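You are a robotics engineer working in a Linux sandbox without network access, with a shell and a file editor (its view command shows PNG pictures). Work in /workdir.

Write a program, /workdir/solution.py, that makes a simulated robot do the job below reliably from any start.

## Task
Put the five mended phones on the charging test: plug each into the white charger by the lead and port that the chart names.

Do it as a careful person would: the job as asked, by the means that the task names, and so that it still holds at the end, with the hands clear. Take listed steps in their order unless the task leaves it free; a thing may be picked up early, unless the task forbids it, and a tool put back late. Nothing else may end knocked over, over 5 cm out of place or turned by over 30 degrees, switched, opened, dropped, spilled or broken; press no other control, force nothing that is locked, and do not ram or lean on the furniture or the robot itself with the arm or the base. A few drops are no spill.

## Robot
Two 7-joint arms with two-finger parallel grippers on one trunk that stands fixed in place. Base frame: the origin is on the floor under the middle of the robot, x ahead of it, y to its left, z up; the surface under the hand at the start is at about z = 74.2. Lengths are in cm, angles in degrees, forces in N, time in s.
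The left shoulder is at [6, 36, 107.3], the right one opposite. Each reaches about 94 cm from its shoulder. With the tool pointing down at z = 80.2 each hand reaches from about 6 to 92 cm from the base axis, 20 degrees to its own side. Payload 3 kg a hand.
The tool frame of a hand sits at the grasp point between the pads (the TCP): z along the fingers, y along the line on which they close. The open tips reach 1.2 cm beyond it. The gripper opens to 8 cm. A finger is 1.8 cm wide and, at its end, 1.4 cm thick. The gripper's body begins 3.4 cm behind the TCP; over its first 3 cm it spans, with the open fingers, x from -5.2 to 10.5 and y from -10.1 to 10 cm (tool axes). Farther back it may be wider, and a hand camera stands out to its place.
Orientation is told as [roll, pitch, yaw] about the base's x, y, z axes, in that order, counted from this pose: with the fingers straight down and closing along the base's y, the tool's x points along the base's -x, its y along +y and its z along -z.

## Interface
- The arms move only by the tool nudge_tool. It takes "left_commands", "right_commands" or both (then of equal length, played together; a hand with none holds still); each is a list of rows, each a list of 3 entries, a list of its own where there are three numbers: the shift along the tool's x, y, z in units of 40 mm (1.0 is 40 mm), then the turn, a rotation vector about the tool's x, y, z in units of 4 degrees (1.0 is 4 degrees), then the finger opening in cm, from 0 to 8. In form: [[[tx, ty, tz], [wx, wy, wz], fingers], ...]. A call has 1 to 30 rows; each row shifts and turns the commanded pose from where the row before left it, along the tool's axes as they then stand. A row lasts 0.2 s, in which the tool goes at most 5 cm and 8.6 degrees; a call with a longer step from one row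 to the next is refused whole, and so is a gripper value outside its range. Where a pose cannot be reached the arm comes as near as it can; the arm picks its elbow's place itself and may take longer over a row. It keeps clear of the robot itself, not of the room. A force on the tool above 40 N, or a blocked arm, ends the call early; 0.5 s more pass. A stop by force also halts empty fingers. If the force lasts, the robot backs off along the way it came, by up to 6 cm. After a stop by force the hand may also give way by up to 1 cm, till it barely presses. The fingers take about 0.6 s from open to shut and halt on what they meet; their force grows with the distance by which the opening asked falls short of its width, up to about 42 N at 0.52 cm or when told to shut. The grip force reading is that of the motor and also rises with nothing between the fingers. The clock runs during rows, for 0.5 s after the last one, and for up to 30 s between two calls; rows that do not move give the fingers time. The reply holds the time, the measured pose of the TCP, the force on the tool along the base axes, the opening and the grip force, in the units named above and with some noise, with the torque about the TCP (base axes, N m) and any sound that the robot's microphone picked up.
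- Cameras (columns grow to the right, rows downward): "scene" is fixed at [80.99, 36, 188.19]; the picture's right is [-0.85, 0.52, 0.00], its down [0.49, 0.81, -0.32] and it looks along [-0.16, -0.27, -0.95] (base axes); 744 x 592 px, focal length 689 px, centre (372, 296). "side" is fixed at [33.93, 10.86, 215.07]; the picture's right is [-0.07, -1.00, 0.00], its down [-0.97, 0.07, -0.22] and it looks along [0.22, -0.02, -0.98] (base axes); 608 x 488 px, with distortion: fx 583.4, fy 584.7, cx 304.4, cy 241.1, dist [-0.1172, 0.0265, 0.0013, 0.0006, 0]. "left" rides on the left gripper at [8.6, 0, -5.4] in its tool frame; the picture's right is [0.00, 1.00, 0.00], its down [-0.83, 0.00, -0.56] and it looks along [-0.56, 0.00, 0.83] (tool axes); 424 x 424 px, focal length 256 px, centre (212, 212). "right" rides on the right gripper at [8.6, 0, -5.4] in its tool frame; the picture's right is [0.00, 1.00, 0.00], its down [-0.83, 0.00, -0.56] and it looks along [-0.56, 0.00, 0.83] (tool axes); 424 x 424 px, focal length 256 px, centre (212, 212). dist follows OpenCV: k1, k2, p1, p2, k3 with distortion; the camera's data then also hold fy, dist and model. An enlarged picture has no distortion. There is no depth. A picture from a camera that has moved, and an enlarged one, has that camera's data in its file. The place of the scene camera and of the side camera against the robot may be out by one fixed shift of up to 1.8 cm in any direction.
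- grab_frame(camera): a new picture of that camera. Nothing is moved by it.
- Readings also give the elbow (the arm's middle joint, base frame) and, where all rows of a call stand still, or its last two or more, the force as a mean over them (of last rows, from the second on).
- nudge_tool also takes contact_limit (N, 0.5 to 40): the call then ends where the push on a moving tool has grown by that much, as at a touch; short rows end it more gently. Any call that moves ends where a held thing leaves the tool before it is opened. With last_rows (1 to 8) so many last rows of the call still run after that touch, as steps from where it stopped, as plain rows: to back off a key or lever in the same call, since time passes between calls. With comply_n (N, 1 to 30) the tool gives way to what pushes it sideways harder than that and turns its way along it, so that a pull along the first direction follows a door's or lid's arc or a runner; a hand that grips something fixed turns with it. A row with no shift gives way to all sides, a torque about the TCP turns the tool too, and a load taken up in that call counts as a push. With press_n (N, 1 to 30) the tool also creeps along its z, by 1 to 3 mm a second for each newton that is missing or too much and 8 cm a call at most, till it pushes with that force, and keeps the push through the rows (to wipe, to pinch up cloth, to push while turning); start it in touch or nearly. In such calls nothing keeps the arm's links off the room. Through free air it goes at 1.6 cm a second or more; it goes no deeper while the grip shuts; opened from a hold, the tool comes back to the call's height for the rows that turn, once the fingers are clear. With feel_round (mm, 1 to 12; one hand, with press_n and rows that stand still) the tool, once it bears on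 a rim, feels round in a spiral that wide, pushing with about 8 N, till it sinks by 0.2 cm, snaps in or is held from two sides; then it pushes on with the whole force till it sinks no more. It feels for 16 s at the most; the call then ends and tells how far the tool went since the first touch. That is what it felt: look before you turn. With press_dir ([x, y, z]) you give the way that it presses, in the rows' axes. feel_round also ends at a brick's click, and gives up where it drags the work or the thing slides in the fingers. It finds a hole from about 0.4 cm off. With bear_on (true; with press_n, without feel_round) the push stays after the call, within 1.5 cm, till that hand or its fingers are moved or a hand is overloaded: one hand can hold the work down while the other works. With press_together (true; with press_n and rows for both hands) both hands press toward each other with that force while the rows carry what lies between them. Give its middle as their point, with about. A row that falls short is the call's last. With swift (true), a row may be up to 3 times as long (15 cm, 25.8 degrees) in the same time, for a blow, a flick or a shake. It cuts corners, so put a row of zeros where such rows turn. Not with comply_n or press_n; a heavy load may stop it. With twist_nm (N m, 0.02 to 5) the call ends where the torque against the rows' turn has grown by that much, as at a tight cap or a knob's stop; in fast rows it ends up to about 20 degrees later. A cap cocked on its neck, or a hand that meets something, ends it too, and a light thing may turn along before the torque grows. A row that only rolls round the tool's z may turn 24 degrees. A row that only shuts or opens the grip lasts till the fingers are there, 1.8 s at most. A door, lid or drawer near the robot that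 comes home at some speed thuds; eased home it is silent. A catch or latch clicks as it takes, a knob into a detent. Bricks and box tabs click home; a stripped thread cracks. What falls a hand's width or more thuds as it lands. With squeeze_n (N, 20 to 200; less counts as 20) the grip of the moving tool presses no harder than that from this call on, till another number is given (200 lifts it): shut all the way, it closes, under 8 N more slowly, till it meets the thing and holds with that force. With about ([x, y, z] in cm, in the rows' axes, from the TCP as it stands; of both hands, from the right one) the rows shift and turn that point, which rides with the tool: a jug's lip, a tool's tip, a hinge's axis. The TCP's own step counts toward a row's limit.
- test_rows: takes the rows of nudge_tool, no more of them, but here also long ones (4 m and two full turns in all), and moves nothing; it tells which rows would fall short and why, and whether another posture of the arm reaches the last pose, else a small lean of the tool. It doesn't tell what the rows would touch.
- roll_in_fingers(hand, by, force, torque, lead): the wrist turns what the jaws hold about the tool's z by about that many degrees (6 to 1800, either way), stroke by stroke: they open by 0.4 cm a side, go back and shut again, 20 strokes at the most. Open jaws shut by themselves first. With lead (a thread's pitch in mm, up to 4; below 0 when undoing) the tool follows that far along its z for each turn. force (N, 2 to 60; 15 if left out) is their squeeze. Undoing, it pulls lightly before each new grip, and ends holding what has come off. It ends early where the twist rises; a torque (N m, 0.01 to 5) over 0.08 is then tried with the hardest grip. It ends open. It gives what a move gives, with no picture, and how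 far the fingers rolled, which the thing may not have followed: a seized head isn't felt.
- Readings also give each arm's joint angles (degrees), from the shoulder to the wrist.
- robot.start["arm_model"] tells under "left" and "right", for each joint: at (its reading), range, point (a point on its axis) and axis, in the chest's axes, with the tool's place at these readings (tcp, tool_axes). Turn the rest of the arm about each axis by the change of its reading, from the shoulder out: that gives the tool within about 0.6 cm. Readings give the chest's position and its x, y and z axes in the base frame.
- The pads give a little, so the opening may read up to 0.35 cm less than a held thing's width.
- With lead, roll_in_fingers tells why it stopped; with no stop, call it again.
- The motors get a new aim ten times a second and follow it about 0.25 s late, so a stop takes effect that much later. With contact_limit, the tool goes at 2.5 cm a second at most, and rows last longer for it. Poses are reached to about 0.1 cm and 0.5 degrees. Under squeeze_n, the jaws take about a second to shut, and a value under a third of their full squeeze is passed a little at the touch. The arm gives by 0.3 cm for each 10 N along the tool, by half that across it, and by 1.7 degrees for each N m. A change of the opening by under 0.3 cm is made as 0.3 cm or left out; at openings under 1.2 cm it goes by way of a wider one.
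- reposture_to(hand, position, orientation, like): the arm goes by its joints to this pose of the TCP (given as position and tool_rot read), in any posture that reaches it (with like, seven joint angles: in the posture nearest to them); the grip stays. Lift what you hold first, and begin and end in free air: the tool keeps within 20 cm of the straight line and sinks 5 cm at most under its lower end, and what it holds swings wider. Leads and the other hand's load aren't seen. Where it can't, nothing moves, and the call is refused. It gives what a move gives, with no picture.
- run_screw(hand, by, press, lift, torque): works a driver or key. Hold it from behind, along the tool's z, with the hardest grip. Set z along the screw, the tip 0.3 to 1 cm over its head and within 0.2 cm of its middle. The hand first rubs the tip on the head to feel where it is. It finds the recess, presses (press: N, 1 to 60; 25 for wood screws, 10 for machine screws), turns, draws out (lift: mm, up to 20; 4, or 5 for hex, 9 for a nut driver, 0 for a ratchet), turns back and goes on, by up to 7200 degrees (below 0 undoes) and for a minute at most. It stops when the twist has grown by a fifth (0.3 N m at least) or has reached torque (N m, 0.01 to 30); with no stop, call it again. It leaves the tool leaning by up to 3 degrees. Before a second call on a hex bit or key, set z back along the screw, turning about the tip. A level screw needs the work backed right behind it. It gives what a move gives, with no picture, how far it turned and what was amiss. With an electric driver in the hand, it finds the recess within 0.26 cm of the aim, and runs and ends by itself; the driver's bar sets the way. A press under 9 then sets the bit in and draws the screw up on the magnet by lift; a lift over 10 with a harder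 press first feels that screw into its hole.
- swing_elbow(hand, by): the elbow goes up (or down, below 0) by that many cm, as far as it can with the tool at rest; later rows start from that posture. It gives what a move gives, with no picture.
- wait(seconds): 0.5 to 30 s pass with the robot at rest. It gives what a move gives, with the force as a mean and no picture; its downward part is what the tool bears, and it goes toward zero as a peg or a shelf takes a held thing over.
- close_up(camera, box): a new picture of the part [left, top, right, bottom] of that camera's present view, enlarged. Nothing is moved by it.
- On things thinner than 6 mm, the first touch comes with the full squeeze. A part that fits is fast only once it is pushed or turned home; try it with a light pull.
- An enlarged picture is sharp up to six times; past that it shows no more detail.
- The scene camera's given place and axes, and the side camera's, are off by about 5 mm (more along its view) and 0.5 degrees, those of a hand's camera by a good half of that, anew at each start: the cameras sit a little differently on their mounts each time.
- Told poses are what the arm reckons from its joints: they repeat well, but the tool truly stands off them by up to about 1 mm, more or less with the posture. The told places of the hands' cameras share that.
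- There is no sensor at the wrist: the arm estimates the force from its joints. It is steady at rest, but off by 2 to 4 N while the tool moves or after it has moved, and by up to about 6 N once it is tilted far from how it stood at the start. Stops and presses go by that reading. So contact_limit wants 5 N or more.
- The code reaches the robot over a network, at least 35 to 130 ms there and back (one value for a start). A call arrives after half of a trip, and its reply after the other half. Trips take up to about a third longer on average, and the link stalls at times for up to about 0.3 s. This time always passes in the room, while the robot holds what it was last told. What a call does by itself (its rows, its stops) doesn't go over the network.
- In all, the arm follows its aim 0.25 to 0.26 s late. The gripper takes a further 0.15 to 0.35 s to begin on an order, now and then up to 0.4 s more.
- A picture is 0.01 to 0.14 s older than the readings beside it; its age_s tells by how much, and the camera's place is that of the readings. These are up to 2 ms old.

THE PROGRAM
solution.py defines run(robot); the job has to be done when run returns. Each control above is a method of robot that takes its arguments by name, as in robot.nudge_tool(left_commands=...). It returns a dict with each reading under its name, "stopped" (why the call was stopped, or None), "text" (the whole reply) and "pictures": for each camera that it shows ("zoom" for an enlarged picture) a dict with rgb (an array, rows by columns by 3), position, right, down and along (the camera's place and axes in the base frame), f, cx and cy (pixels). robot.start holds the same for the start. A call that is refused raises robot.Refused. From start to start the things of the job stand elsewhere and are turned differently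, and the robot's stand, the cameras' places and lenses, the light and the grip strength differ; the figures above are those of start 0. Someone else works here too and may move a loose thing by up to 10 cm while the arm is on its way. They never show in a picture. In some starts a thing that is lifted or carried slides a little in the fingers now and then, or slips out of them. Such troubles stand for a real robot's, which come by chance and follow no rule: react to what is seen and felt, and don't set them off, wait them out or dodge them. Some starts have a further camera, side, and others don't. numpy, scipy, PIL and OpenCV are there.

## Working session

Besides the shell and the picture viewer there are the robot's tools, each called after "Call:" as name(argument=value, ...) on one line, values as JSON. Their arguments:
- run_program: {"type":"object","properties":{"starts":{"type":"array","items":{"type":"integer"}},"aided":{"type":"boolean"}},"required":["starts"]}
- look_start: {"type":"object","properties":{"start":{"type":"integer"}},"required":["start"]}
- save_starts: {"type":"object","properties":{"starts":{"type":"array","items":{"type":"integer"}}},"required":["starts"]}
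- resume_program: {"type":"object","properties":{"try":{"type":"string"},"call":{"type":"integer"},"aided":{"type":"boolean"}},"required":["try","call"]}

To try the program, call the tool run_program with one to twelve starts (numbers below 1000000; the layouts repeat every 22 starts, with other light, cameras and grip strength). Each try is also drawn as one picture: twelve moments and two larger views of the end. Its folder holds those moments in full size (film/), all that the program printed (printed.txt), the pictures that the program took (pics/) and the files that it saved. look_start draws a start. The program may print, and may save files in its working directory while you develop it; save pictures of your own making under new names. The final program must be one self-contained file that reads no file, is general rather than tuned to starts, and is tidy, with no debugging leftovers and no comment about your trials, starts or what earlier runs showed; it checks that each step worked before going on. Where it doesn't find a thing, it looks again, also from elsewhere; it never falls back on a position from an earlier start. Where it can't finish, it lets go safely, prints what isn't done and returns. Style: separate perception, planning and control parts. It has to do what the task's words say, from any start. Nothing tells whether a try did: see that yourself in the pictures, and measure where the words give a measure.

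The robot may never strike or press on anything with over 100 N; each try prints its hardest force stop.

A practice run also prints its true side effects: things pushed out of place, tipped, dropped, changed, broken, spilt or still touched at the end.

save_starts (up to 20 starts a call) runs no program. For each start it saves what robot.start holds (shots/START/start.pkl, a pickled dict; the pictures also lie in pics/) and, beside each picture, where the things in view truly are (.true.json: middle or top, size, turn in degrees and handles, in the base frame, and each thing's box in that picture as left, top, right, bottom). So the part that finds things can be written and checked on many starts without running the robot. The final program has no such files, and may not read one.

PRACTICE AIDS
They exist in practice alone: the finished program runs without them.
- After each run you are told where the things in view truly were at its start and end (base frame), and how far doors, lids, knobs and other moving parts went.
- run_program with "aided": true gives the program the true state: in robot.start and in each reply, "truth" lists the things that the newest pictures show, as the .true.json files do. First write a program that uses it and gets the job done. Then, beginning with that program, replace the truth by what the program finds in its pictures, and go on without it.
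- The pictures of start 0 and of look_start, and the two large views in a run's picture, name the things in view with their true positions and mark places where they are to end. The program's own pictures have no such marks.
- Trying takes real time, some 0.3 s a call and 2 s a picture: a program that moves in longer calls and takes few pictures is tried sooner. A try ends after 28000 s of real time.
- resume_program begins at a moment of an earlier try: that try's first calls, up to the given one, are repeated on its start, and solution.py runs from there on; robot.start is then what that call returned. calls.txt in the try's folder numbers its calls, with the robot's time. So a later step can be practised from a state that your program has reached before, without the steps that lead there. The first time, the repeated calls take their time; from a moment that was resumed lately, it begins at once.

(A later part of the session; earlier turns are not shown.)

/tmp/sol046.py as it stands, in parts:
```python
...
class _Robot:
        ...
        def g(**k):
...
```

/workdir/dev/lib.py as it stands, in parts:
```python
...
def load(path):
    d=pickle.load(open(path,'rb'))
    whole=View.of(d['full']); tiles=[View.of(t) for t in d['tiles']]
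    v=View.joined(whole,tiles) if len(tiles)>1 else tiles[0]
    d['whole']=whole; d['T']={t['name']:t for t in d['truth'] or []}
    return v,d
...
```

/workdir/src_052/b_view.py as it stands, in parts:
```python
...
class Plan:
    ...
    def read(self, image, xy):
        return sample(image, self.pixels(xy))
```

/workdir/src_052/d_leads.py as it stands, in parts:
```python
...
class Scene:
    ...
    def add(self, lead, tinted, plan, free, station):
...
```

View /workdir/v/t.png

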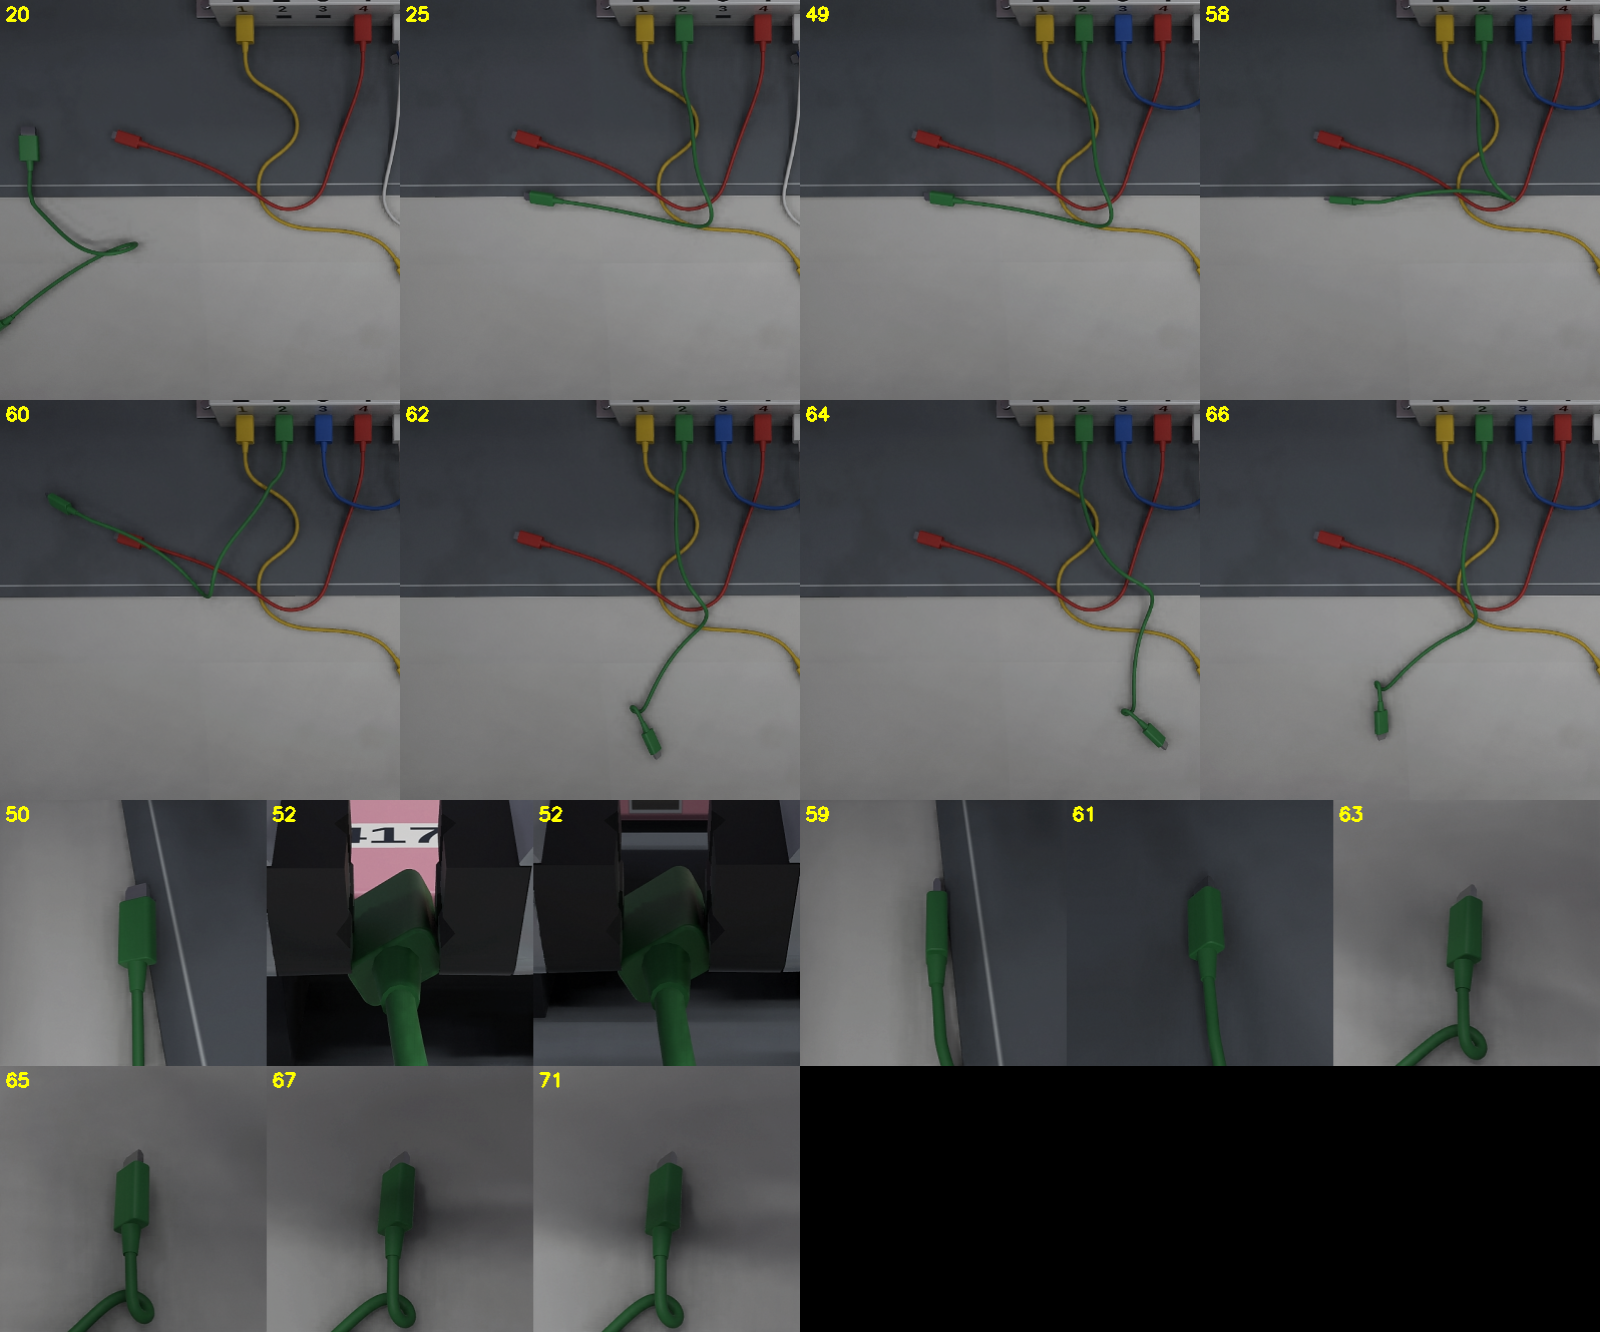

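```bash
cd /workdir && export OMP_NUM_THREADS=1; cat > dev/r1.py <<'E'
# per lead: L flipped?, side laid, S flipped?, roll at first S hold
import glob,pickle,re,sys,numpy as np
wrap=lambda a:(a+180)%360-180
nat={'green':1,'red':1,'yellow':-1,'white':-1,'blue':-1}  # +1: S ends to the left
from collections import Counter
C=Counter()
for f in sorted(glob.glob('/workdir/runs/0[345]*/log.txt')):
    run=f.split('/')[-2]
    if run[:3] not in('037','041','046','052') and int(run[:3])<53: continue
    L=open(f).read().split('\n'); done=set()
    for i,l in enumerate(L):
        m=re.search(r'STEP (\w+) small \w+ cost \S+ cord (\S+) at \[(\S+), (\S+)\] pitch/turn/head \S+ \S+ (\S+) goal (\S+)',l)
        if not m or m[1] in done: continue
        c=m[1]; done.add(c)
        n=[re.search(r'SCENE d(\d+)',k) for k in L[:i]]; n=[k for k in n if k][-1][1]
        d=pickle.load(open(f'/workdir/runs/{run}/d{n}_scene.pkl','rb')); T=d['truth']
        lg=next(t for k,t in T.items() if c in k and 'large' in k); sm=next(t for k,t in T.items() if c in k and 'plug' in k and 'large' not in k)
        flipL=lg['yaw']>0; head=float(m[5]); flipS=abs(wrap(sm['yaw']+90-head))>90
        side=1 if wrap(head-180)<0 else -1
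        rest=L[i+1:i+12]; j=next((q for q,k in enumerate(rest) if 'SCENE' in k),99); rest='\n'.join(rest[:j])
        r=re.search(r'roll (\S+) score',rest); g=re.search(r'grip (\S+)',rest)
        key=('Lflip' if flipL else 'L','natural' if side==nat[c]*(-1 if flipL else 1) else 'AGAINST','Sflip' if flipS else 'S')
        C[key]+=1
        if key not in(('L','natural','S'),) or r and abs(float(r[1]))>6 or g and .5<float(g[1])<.9: print(run,n,c,key,'at',m[3],m[4],'head',head,'z',sm['centre'][2],'roll',r and r[1],'grip',g and g[1])
print(C)
E
python dev/r1.py
```

```text
037_start73 052 white ('L', 'natural', 'S') at 22.29 -21.89 head -86.0 z 74.4 roll -7.0 grip 1.13
037_start80 043 red ('L', 'AGAINST', 'S') at 34.74 -14.11 head -150.0 z 74.3 roll 0.0 grip 1.06
037_start81 033 green ('Lflip', 'AGAINST', 'Sflip') at 34.8 15.55 head 177.0 z 74.3 roll -2.0 grip 1.08
041_start67 042 green ('Lflip', 'AGAINST', 'S') at 21.73 17.8 head 79.0 z 74.6 roll None grip 0.64
041_start72 036 green ('Lflip', 'AGAINST', 'Sflip') at 39.34 8.66 head 178.0 z 74.3 roll -2.0 grip 1.06
041_start78 043 blue ('Lflip', 'natural', 'Sflip') at 34.34 3.86 head 133.0 z 74.3 roll 0.0 grip 1.09
041_start79 050 blue ('Lflip', 'natural', 'Sflip') at 36.98 2.34 head 161.0 z 74.3 roll 0.0 grip 1.08
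046_start76 059 green ('Lflip', 'natural', 'Sflip') at 29.3 0.2 head -114.0 z 74.3 roll -2.0 grip 1.08
046_start83 037 blue ('Lflip', 'AGAINST', 'S') at 29.99 -14.14 head -101.0 z 74.3 roll -2.0 grip 1.09
046_start84 054 green ('Lflip', 'natural', 'Sflip') at 31.98 -9.79 head -125.0 z 74.3 roll None grip None
046_start85 030 green ('Lflip', 'AGAINST', 'S') at 21.8 16.7 head 75.0 z 74.6 roll None grip 1.06
046_start87 043 yellow ('Lflip', 'AGAINST', 'S') at 30.76 1.32 head -137.0 z 74.6 roll 7.0 grip 1.1
046_start91 046 green ('Lflip', 'natural', 'Sflip') at 17.38 -19.21 head -82.0 z 74.5 roll 0.0 grip 1.1
052_start111 039 green ('Lflip', 'AGAINST', 'Sflip') at 37.14 12.03 head 168.0 z 74.3 roll 2.0 grip 1.09
052_start116 049 green ('Lflip', 'AGAINST', 'S') at 21.85 17.52 head 82.0 z 74.5 roll 32.0 grip 1.12
052_start122 042 blue ('Lflip', 'natural', 'Sflip') at 34.82 3.69 head 135.0 z 74.3 roll -2.0 grip 1.07
052_start125 057 green ('Lflip', 'natural', 'Sflip') at 38.77 5.18 head -171.0 z 74.3 roll -2.0 grip 1.06
Counter({('L', 'natural', 'S'): 195, ('Lflip', 'natural', 'Sflip'): 7, ('Lflip', 'AGAINST', 'S'): 5, ('Lflip', 'AGAINST', 'Sflip'): 3, ('L', 'AGAINST', 'S'): 1})
```

```bash
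cd /workdir; ls; wc -l src/*.py
```

```text
dev
pics
runs
shots
solution.py
src
src_020
src_024
src_025
src_033
src_037
src_040
src_041
src_046
src_052
start0
v
  140 src/a_head.py
  134 src/b_view.py
  211 src/c_station.py
  309 src/d_leads.py
  124 src/e_close.py
  582 src/f_plan.py
  582 src/g_control.py
 2082 total
```

```bash
cd /workdir; cat src/a_head.py src/b_view.py src/d_leads.py
```

```text
"""Plug the five mended phones into the test charger as the chart says.

The program reads the chart, puts the large plug of every lead into its port of the
charger and then the other plug into its phone, and checks all ten at the end.  A plug
that the hand cannot get at is first laid somewhere better.

Lengths are in cm, angles in degrees, and places are in the base frame.
"""
import re
from dataclasses import dataclass, field, replace
from functools import cached_property
from itertools import combinations, product

import cv2
import numpy as np
from scipy import optimize
from scipy.spatial import cKDTree
from scipy.spatial.transform import Rotation

HANDS = ("left", "right")
LEADS = 5

# Sizes of the equipment.
MAT_Z = 74.2
MAT_THICKNESS = 0.2
CORD_THICKNESS = 0.35
CORD_LENGTH = 30.0
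CORD_STEP = 0.5
STRAIN_RELIEF = 1.0
PHONE_TOP = MAT_Z + 6.3
CHARGER_TOP = MAT_Z + 4.1
PHONE_THICKNESS = 0.9

# Outlines, measured from the phones' front ends: far side, near side, half the length.
RACK = (-16.0, 0.2, 19.6)
CHARGER = (1.4, 5.7, 9.3)
CHARGER_FEET = (2.0, 5.0, 11.7)
MAT_EDGE = 22.0
LEFT_WALL = 55.0


@dataclass(frozen=True)
class PlugKind:
    """The moulded body of a plug, the metal that stands out of it, the push it takes (N), and its ports."""
    name: str
    length: float
    width: float
    height: float
    metal: float
    push: float
    port_z: float
    ports: tuple

    @property
    def shapes(self):
        """How such a plug may lie: flat, and on its edge too if it is narrow."""
        on_edge = replace(self, width=self.height, height=self.width)
        return (self, on_edge) if self.width < 2 * self.height else (self,)


LARGE = PlugKind("large", 2.4, 1.6, 0.8, 0.9, 24.0, MAT_Z + 2.2, ((1.32, 0.56),))
SMALL = PlugKind("small", 2.1, 1.2, 0.7, 0.65, 21.0, MAT_Z + 5.85, ((0.82, 0.29), (0.95, 0.355)))
KINDS = (LARGE, SMALL)


def other_end(kind):
    return SMALL if kind is LARGE else LARGE


def from_large(kind, length):
    """A length of cord from the plug of that kind, counted from the large one."""
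    return length if kind is LARGE else CORD_LENGTH - length


class Trouble(Exception):
    """A step did not work out."""


def heading_vector(heading):
    """The level unit vector, or vectors, with that heading."""
    angle = np.radians(heading)
    return np.stack([np.cos(angle), np.sin(angle)], axis=-1)


def heading_of(vector):
    return float(np.degrees(np.arctan2(vector[1], vector[0])))


def wrap(angle):
    return (angle + 180.0) % 360.0 - 180.0


def ramp(value, low, high):
    """Rises from 0 at low to 1 at high."""
    return np.clip((value - low) / (high - low), 0, 1)


def lift(xy, z):
    """Points of the plane, put at a height."""
    xy = np.asarray(xy, float)[..., :2]
    return np.concatenate([xy, np.broadcast_to(z, xy.shape[:-1])[..., None]], axis=-1)


def placed(local, xy, heading):
    """Level (ahead, left) offsets, set down at places with headings: places by offsets by 2."""
    ahead, left = (heading_vector(heading + turn)[..., None, :] for turn in (0, 90))
    return np.asarray(xy)[..., None, :2] + local[:, :1] * ahead + local[:, 1:2] * left


def tool_axes(pitch, yaw, roll=0.0):
    """The tool's x, y and z, as columns; the roll is about the level line that the yaw points along."""
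    turn = Rotation.from_euler("yxz", [pitch, roll, yaw], degrees=True)
    return turn.as_matrix() @ np.diag([-1.0, 1.0, -1.0])


def grid(*ranges):
    """All combinations of the given values, one to a row."""
    return np.stack(np.meshgrid(*ranges, indexing="ij"), axis=-1).reshape(-1, len(ranges))


def span(half, step):
    count = int(round(half / step))
    return np.arange(-count, count + 1) * step


def distances(points, others):
    """How far each point is from the nearest of the others; endless if there are none."""
    return cKDTree(others).query(points)[0]


def climb(score, start, stages):
    """Search ever finer grids round the best point; a stage lists (half, step) per axis."""
    best, value = np.asarray(start, float), -np.inf
    for stage in stages:
        trials = best + grid(*(span(half, step) for half, step in stage))
        values = score(trials)
        best, value = trials[np.argmax(values)], float(np.max(values))
    return best, value


# ======================================================================== perception

def sample(image, pixels):
    """The image's values at (column, row) pairs."""
    flat = np.asarray(pixels, np.float32).reshape(-1, 2)
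    padded = np.pad(flat, ((0, -len(flat) % 512), (0, 0))).reshape(-1, 512, 2)
    values = cv2.remap(image, padded, None, cv2.INTER_LINEAR, borderMode=cv2.BORDER_REPLICATE)
    values = values.reshape((-1,) + image.shape[2:])[:len(flat)]
    return values.reshape(np.shape(pixels)[:-1] + image.shape[2:])


def blur(image, sigma):
    return cv2.GaussianBlur(image, (0, 0), sigma)


def disc(diameter):
    size = int(round(diameter)) | 1
    return cv2.getStructuringElement(cv2.MORPH_ELLIPSE, (size, size))


def stroke(length, heading):
    half = int(length / 2)
    mask = np.zeros((2 * half + 1,) * 2, np.uint8)
    mask[tuple(half + np.round(np.outer(heading_vector(heading), span(half, 1))).astype(int))] = 1
    return mask


def blobs(mask, least):
    """The (column, row) pairs of each connected part with at least that many pixels."""
    count, labels, stats, _ = cv2.connectedComponentsWithStats(mask.astype(np.uint8))
    found = []
    for label in range(1, count):
        left, top, width, height, area = stats[label]
        if area >= least:
            rows, columns = np.nonzero(labels[top:top + height, left:left + width] == label)
            found.append(np.column_stack([columns + left, rows + top]))
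    return found


def chroma(rgb):
    """Colour as a complex number: its angle is the hue and its size the saturation."""
    red, green, blue = np.moveaxis(np.asarray(rgb), -1, 0)
    return (red - (green + blue) / 2 + 0.866j * (green - blue)) / (np.max(rgb, axis=-1) + 0.06)


def log_grey(rgb):
    return np.log(np.mean(rgb, axis=-1) + 0.04).astype(np.float32)


def white_of(rgb):
    """The colour cast of a picture, from its bright and nearly grey parts."""
    pixels = rgb[::3, ::3].reshape(-1, 3)
    pixels = pixels[(np.abs(chroma(pixels)) < 0.3) & (pixels.max(axis=1) < 0.98)]
    pixels = pixels[pixels.sum(axis=1) >= np.percentile(pixels.sum(axis=1), 80)]
    return np.median(pixels / pixels.mean(axis=1, keepdims=True), axis=0)


@dataclass
class View:
    """A picture with its camera; the rows of axes are right, down and along."""
    rgb: np.ndarray
    position: np.ndarray
    axes: np.ndarray
    focal: float
    centre: np.ndarray

    @classmethod
    def of(cls, picture):
        return cls(np.asarray(picture["rgb"], np.float32) / 255,
                   np.array(picture["position"], float),
                   np.array([picture[key] for key in ("right", "down", "along")], float),
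                   float(picture["f"]), np.array([picture["cx"], picture["cy"]]) - 0.5)

    @classmethod
    def joined(cls, whole, tiles):
        """One sharp view from enlarged parts, each brought to the exposure of the whole."""
        zoom = tiles[0].focal / whole.focal
        size = np.round(np.array(whole.rgb.shape[1::-1]) * zoom).astype(int)
        rgb = cv2.resize(whole.rgb, tuple(size), interpolation=cv2.INTER_CUBIC)
        centre = (whole.centre + 0.5) * zoom - 0.5
        for tile in tiles:
            left, top = np.maximum(np.round(centre - tile.centre).astype(int), 0)
            part = rgb[top:top + tile.rgb.shape[0], left:left + tile.rgb.shape[1]]
            fine = tile.rgb[:part.shape[0], :part.shape[1]]
            ratio = (part[::4, ::4] + 0.01) / (fine[::4, ::4] + 0.01)
            part[:] = fine * np.median(ratio.reshape(-1, 3), axis=0)
        return cls(np.clip(rgb, 0, None), whole.position, whole.axes, tiles[0].focal, centre)

    @cached_property
    def smooth(self):
        return blur(self.rgb, 0.9)

    @cached_property
    def colour(self):
        return chroma(self.smooth).astype(np.complex64)

    def pixels(self, points):
        local = (np.asarray(points, float) - self.position) @ self.axes.T
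        return self.centre + self.focal * local[..., :2] / np.maximum(local[..., 2:], 0.1)

    def rays(self, pixels):
        return lift((np.asarray(pixels, float) - self.centre) / self.focal, 1.0) @ self.axes

    def shows(self, points):
        pixels = self.pixels(points)
        return np.all((pixels >= 0) & (pixels < self.rgb.shape[1::-1]), axis=-1)

    def at_height(self, points, z):
        """Where the lines of sight through those points meet another height."""
        rays = np.asarray(points, float) - self.position
        return self.position + rays * (z - self.position[2]) / rays[..., 2:]


class Plan:
    """A view redrawn from straight above for one height: rows run along x, columns along y."""

    def __init__(self, view, z, low, high, scale):
        self.view, self.z, self.low, self.scale = view, z, np.asarray(low, float), scale
        xs, ys = (np.arange(a, b, 1 / scale) for a, b in zip(low, high))
        self.xy = grid(xs, ys).reshape(len(xs), len(ys), 2)
        points = lift(self.xy, z)
        self.seen = view.shows(points)
        self.rgb = sample(view.rgb, view.pixels(points))

    def pixels(self, xy):
        return ((np.asarray(xy)[..., :2] - self.low) * self.scale)[..., ::-1]

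    def places(self, pixels):
        return np.asarray(pixels)[..., ::-1] / self.scale + self.low

    def read(self, image, xy):
        return sample(image, self.pixels(xy))


class Tinted:
    """A view in which one lead stands out.

    level is higher on the lead than beside it; solid tells whether a pixel could be the lead.
    """

    def __init__(self, view, colour):
        self.view = view
        wanted = chroma(colour)
        self.white = abs(wanted) < 0.2
        if self.white:
            least = view.smooth.min(axis=-1)
            self.level = 6 * np.log(view.smooth.max(axis=-1) + 0.04)
            self.solid = (ramp(least / np.percentile(least[::4, ::4], 93), 0.5, 0.72)
                          * ramp(np.abs(view.colour), 0.22, 0.14))
        else:
            turned = view.colour / np.complex64(wanted)
            share = np.maximum(turned.real - 0.8 * np.abs(turned.imag), 0)
            self.level, self.solid = 3.5 * share, ramp(share, 0.3, 0.55)

    def read(self, image, points):
        return sample(image, self.view.pixels(points))

    def step(self, inside, outside):
        """How clearly, from -1 to 1, the lead is at the first points and not at the second."""
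        rise = np.tanh(self.read(self.level, inside) - self.read(self.level, outside))
        return np.minimum(rise, self.read(self.solid, inside))

    def ridge(self, xy, heading, z):
        """How clearly a cord runs through those places with those headings."""
        aside = heading_vector(heading + 90)
        left, right = (np.maximum(*(self.step(lift(xy + 0.06 * way, z), lift(xy + gap * way, z))
                                    for gap in (0.26, 0.4))) for way in (aside, -aside))
        return np.minimum(2 * np.minimum(left, right), (left + right) / 2)


@dataclass
class Plug:
    """A plug as it lies: the middle of its body, where it points, and how well it was seen."""
    kind: PlugKind
    xy: np.ndarray
    heading: float
    score: float
    on_edge: bool = False

    def ahead(self, distance):
        return self.xy + distance * heading_vector(self.heading)

    @property
    def tail(self):
        return self.ahead(-self.kind.length / 2 - STRAIN_RELIEF)


def plug_outline(kind, gap):
    """Pairs of points just inside and outside of a plug's body, as (ahead, left)."""
    long, wide = kind.length / 2, kind.width / 2
    pairs = [((long - gap, 0), (long + kind.metal + 0.25, 0))] * 2
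    for side in (-1, 1):
        pairs += [((a, side * (wide - gap)), (a, side * (wide + gap)))
                  for a in np.linspace(0.25 - long, long - 0.25, 6)]
        pairs += [((gap - long, side * c), (-gap - long, side * max(c, 0.38)))
                  for c in wide - np.array([0.22, 0.18, 0.14])]
        pairs += [((long - gap, side * (wide - 0.16)), (long + gap, side * (wide - 0.08)))]
    return np.array(pairs).transpose(1, 0, 2)


def plug_match(tinted, kind, poses, foot, gap):
    """How well a level plug with its underside at foot fits at each pose (x, y, heading)."""
    xy, heading, top = poses[:, :2], poses[:, 2], foot + kind.height
    inside, outside = (placed(points, xy, heading) for points in plug_outline(kind, gap))
    flank = np.sum((outside - inside) * (tinted.view.position[:2] - inside), axis=-1) > 0
    edge = np.maximum(*(tinted.step(lift(inside, rim), lift(outside, rim)).mean(axis=1)
                        for rim in (top - 0.05, np.where(flank, foot + 0.15, top - 0.05))))
    face = grid(span(0.35, 0.175) * kind.length, span(0.25, 0.25) * kind.width)
    filled = tinted.read(tinted.solid, lift(placed(face, xy, heading), top)).mean(axis=1)
    behind = placed(np.array([[-kind.length / 2 - a, 0] for a in (0.7, 1.0, 1.3)]), xy, heading)
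    cord = tinted.ridge(behind, heading[:, None], foot + kind.height / 2).mean(axis=1)
    return 0.85 * edge + 0.15 * cord - (1 - filled)


def fit_plug(tinted, kind, xy, foot, reach=0.4, heading=0.0, turn=180.0):
    """The plug of that kind that fits best near a place and a heading."""
    def match(gap):
        return lambda poses: plug_match(tinted, kind, poses, foot, gap)

    pixel = np.linalg.norm(lift(xy, foot) - tinted.view.position) / tinted.view.focal
    rough, _ = climb(match(0.2), [*xy, heading], [[(reach, 0.27), (reach, 0.27), (turn, 12)]])
    pose, score = climb(match(np.clip(2 * pixel, 0.07, 0.1)), rough,
                        [[(0.24, 0.06), (0.24, 0.06), (8, 4)], [(0.06, 0.02), (0.06, 0.02), (3, 1)]])
    return Plug(kind, pose[:2], wrap(pose[2]), score)


def fit_loose_plug(tinted, kind, xy, heading):
    """The plug that fits best on the table near a place and a heading, flat or on its edge.

    Two cords side by side are as wide as a plug on its edge, but they go on beyond its nose.
    """
    flat, *others = (fit_plug(tinted, shape, xy, MAT_Z, 0.8, heading, 12) for shape in kind.shapes)
    fits = [flat]
    for narrow in others:
        onward = trace_cord(tinted, narrow.ahead(kind.length / 2), narrow.heading, 3.0)
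        doubt = 0.1 + 0.1 * np.sum(onward[2:, 3] > 0.25)
        fits.append(replace(narrow, kind=kind, score=narrow.score - doubt, on_edge=True))
    return max(fits, key=lambda plug: plug.score)


def trace_cord(tinted, start, heading, length=CORD_LENGTH):
    """Follow a cord from one end; gives rows of (x, y, heading, clearness), CORD_STEP apart."""
    z = MAT_Z + CORD_THICKNESS / 2
    turns = np.array([0, -4, 4, -9, 9, -16, 16, -26, 26])
    first = placed(grid(np.zeros(1), span(0.5, 0.1)), start, np.float64(heading))
    paths = np.column_stack([first, np.full(len(first), heading), np.ones(len(first))])[:, None]
    scores = -2 * np.abs(span(0.5, 0.1))
    best, best_score = paths[len(paths) // 2], 0.0
    while len(paths) and paths.shape[1] * CORD_STEP < length:
        headings = paths[:, -1, 2, None] + turns
        places = paths[:, -1, None, :2] + CORD_STEP * heading_vector(headings)
        clear = tinted.ridge(places, headings, z) * tinted.view.shows(lift(places, z))
        totals = (scores[:, None] + np.maximum(clear, 0) - 0.25 - (turns / 32) ** 2).ravel()
        steps = np.dstack([places, headings, clear]).reshape(-1, 4)
        order = np.argsort(-totals)
        _, distinct = np.unique(np.round(steps[order, :3] / (0.12, 0.12, 8)), axis=0, return_index=True)
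        order = order[np.sort(distinct)[:150]]
        paths = np.concatenate([paths[order // len(turns)], steps[order, None]], axis=1)
        alive = paths[:, -6:, 3].max(axis=1) > 0.3
        paths, scores = paths[alive], totals[order][alive]
        if len(paths) and scores[0] > best_score:
            best, best_score = paths[0], scores[0]
    return best


def fit_cord(tinted, xy, heading):
    """The place and heading of the cord that passes near a place, and how clear it is."""
    def clearness(shifts):
        headings = heading + shifts[:, 1]
        middles = xy + shifts[:, :1] * heading_vector(heading + 90)
        line = placed(grid(span(0.9, 0.3), np.zeros(1)), middles, headings)
        return tinted.ridge(line, headings[:, None], MAT_Z + CORD_THICKNESS / 2).mean(axis=1)

    (aside, turn), score = climb(clearness, np.zeros(2), [[(0.9, 0.05), (24, 3)]])
    return xy + aside * heading_vector(heading + 90), heading + turn, score


def plug_candidates(plan, tinted, free):
    """Places of a plan where something as thick and as short as a plug has the lead's colour."""
    level, solid = (tinted.read(image, lift(plan.xy, plan.z)) for image in (tinted.level, tinted.solid))
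    thick = cv2.morphologyEx(level, cv2.MORPH_OPEN, disc(0.5 * plan.scale))
    long = np.max([cv2.morphologyEx(thick, cv2.MORPH_OPEN, stroke(5 * plan.scale, heading))
                   for heading in np.arange(0, 180, 22.5)], axis=0)
    bump = blur(np.tanh(thick - long) * solid * free, 0.4 * plan.scale)
    peaks = np.argwhere((bump > 0.12) & (bump == cv2.dilate(bump, disc(1.2 * plan.scale))))
    peaks = peaks[np.argsort(-bump[peaks[:, 0], peaks[:, 1]])[:10]]
    return plan.places(peaks[:, ::-1])


def find_plugs(plan, tinted, free, kinds):
    """The loose plugs of one lead, at most one of each of those kinds."""
    options = {kind: [(0.82, None)] for kind in kinds}
    for xy, kind in product(plug_candidates(plan, tinted, free), kinds):
        rough = max((fit_plug(tinted, shape, xy, MAT_Z, 0.8) for shape in kind.shapes), key=lambda plug: plug.score)
        if rough.score > 0.5 and plan.read(np.float32(free), rough.xy) > 0:
            ways = [fit_loose_plug(tinted, kind, rough.xy, rough.heading + turn) for turn in (0, 180)]
            for way in ways:
                if way.score > max(0.5, *(other.score - 0.2 for other in ways)):
                    cord = trace_cord(tinted, way.tail, way.heading + 180, 6.0)
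                    options[kind].append((way.score + 0.04 * np.sum(cord[1:11, 3] > 0.25), way))

    def merit(choice):
        places = [plug.xy for _, plug in choice if plug]
        apart = all(np.linalg.norm(a - b) > 1.3 for a, b in combinations(places, 2))
        return apart * sum(worth for worth, _ in choice)

    return {plug.kind: plug for _, plug in max(product(*options.values()), key=merit) if plug}


@dataclass(eq=False)
class Lead:
    """A row of the chart; plugged holds the port that each end has been put into."""
    colour: np.ndarray
    phone: int
    socket: np.ndarray
    plugged: dict = field(default_factory=dict)

    def port(self, kind, station):
        if kind in self.plugged:
            return self.plugged[kind]
        return self.socket if kind is LARGE else lift(station.phones[self.phone].front, SMALL.port_z)

    def curl(self, station):
        """1 if the cord has to turn left on its way from the charger to the phone, and -1 if right."""
        return -1 if station.local(self.port(SMALL, station))[1] > station.local(self.socket)[1] + 1 else 1

    def anchor(self, kind, station):
        """Where the cord leaves an end that is plugged in."""
        return self.plugged[kind] - lift((kind.length + STRAIN_RELIEF) * heading_vector(station.heading), 0)


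def match_chart(rows, station, glyphs, sockets):
    """Give each row of the chart its phone, by colour, and its port, by the printed number."""
    unlike = np.array([[abs(chroma(row[0]) - chroma(phone.colour)) for phone in station.phones] for row in rows])
    alike = np.array([[row[2] @ sign for sign in glyphs] for row in rows])
    order, phones = optimize.linear_sum_assignment(unlike)
    _, ports = optimize.linear_sum_assignment(-alike)
    if unlike[order, phones].max() > 0.17 or np.sort(alike[order, ports])[1] < 0.8:
        raise Trouble("the chart does not match the phones and the charger")
    return [Lead(row[1], phone, sockets[port]) for row, phone, port in zip(rows, phones, ports)]


def fixed_boxes(station, leads):
    """The rack, the charger, its feet and the plugs in their ports, as (far, near, right, left, top)."""
    boxes = [(far, near, -half, half, top) for (far, near, half), top in
             ((RACK, PHONE_TOP), (CHARGER, CHARGER_TOP), (CHARGER_FEET, MAT_Z + 0.5))]
    for lead in leads:
        for kind, port in lead.plugged.items():
            out, aside = station.local(port)
            boxes.append((out, out + kind.length + STRAIN_RELIEF, aside - 0.8, aside + 0.8, port[2] + 0.4))
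    return boxes


def open_ground(plan, station, leads):
    """Where a plan shows the table itself, and not what is fixed on it or the shut fingers."""
    view, points = plan.view, lift(plan.xy, plan.z)
    free = plan.seen.copy()
    for box in fixed_boxes(station, leads):
        for z in np.linspace(plan.z, CHARGER_TOP, 5) if box[-1] == CHARGER_TOP else box[-1:]:
            free &= station.gaps(box, view.at_height(points, z))[..., 0] > 0.45
    rays = (points - view.position) @ view.axes.T @ CAMERA_AXES
    _, y, z = np.moveaxis(CAMERA_PLACE + rays * (0.9 - CAMERA_PLACE[0]) / np.minimum(rays[..., :1], -1e-3), -1, 0)
    return free & ((z > 1.3) | (np.abs(y) > 2.1 - 0.4 * z))


class Scene:
    """How the leads lie.

    plugs, cords and hidden are kept by (lead, kind) for the loose ends. A cord has rows of
    (x, y, heading toward the plug, clearness, length to the plug), and hidden has such rows
    for where it does not show. clutter has the points of each lead, and lengths tells how far
    along the cord they are from the large plug, where that is known.
    """

    def __init__(self, view, station, leads):
        corners = station.place(np.array([50, 50, -10, -10]), np.array([-42, 48, -42, 48]))
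        plan = Plan(view, MAT_Z + 0.5, corners.min(axis=0), corners.max(axis=0), 10)
        free = open_ground(plan, station, leads)
        self.plugs, self.cords, self.hidden, self.clutter, self.lengths = {}, {}, {}, {}, {}
        for lead in leads:
            self.add(lead, Tinted(view, lead.colour), plan, free, station)

    def add(self, lead, tinted, plan, free, station):
        z = MAT_Z + CORD_THICKNESS / 2
        loose = [kind for kind in KINDS if kind not in lead.plugged]
        plugs = find_plugs(plan, tinted, free, loose) if loose else {}
        traces = {kind: trace_cord(tinted, plug.tail, plug.heading + 180) for kind, plug in plugs.items()}
        for kind in lead.plugged:
            start = tinted.view.at_height(lead.anchor(kind, station), z)
            traces[kind] = trace_cord(tinted, start[:2], station.heading + 180)
        for kind in loose:
            if kind in plugs:
                self.plugs[lead, kind] = plugs[kind]
                rows = traces[kind]
                cord = np.column_stack([rows + (0, 0, 180, 0), CORD_STEP * np.arange(len(rows))])
            else:
                rows = traces.get(other_end(kind), np.empty((0, 4)))
                cord = np.column_stack([rows, CORD_LENGTH - CORD_STEP * np.arange(len(rows))])
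            fine = np.linspace(cord[:-1], cord[1:], 5, endpoint=False).reshape(-1, 5)
            self.cords[lead, kind] = cord
            self.hidden[lead, kind] = fine[tinted.read(tinted.solid, lift(fine, z)) < 0.3] if len(fine) else fine
        patches = [(np.empty((0, 2)), np.nan)]
        for kind, rows in traces.items():
            pieces = placed(grid(span(0.17, 0.17), span(0.15, 0.15)), rows[:, :2], rows[:, 2])
            patches += [(piece, from_large(kind, CORD_STEP * index)) for index, piece in enumerate(pieces)]
        for kind, plug in plugs.items():
            body = grid(np.arange(-kind.length / 2, kind.length / 2 + kind.metal, 0.2), span(kind.width / 2, 0.2))
            patches.append((placed(body, plug.xy, plug.heading), from_large(kind, 0.0)))
        if not tinted.white:
            xy = plan.xy[::2, ::2]
            mask = (tinted.read(tinted.solid, lift(xy, plan.z)) > 0.9) & free[::2, ::2]
            patches += [(xy[blob[:, 1], blob[:, 0]], np.nan) for blob in blobs(mask, 12)]
        self.clutter[lead] = np.vstack([points for points, _ in patches])
        self.lengths[lead] = np.concatenate([np.full(len(points), length) for points, length in patches])

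    def others(self, lead, among=None):
        """The points of all leads but this one."""
        points = [self.clutter[other] for other in among or self.clutter if other is not lead]
        return np.vstack([np.empty((0, 2)), *points])

    def bend(self, lead, kind):
        """How far the middle of a cord turns left on its way to the small plug; 0 if that doesn't show."""
        cord = self.cords[lead, kind]
        middle = cord[np.abs(cord[:, 4] - CORD_LENGTH / 2) < 5]
        if len(middle) < 14:
            return 0.0
        near, far = middle[np.argsort(middle[:, 4])[[0, -1]], 2]
        return far - near if kind is LARGE else near - far

    def kink(self, lead, kind):
        """How far from its plug the near half of a cord bends most sharply."""
        cord = self.cords[lead, kind]
        near = cord[cord[:, 4] < CORD_LENGTH / 2 - 2]
        return near[3 + np.argmax(np.abs(near[6:, 2] - near[:-6, 2])), 4] if len(near) > 6 else 0.0

    def burden(self, lead, kind):
        """About how many unfinished leads lie on this one; those near its plug count most."""
        hidden = self.hidden[lead, kind]
        unfinished = [other for other in self.clutter if len(other.plugged) < len(KINDS)]
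        covered = hidden[distances(hidden[:, :2], self.others(lead, unfinished)) < 0.4]
        return min(ramp(covered[:, 4], 28, 14).sum() / 4, 3)
```

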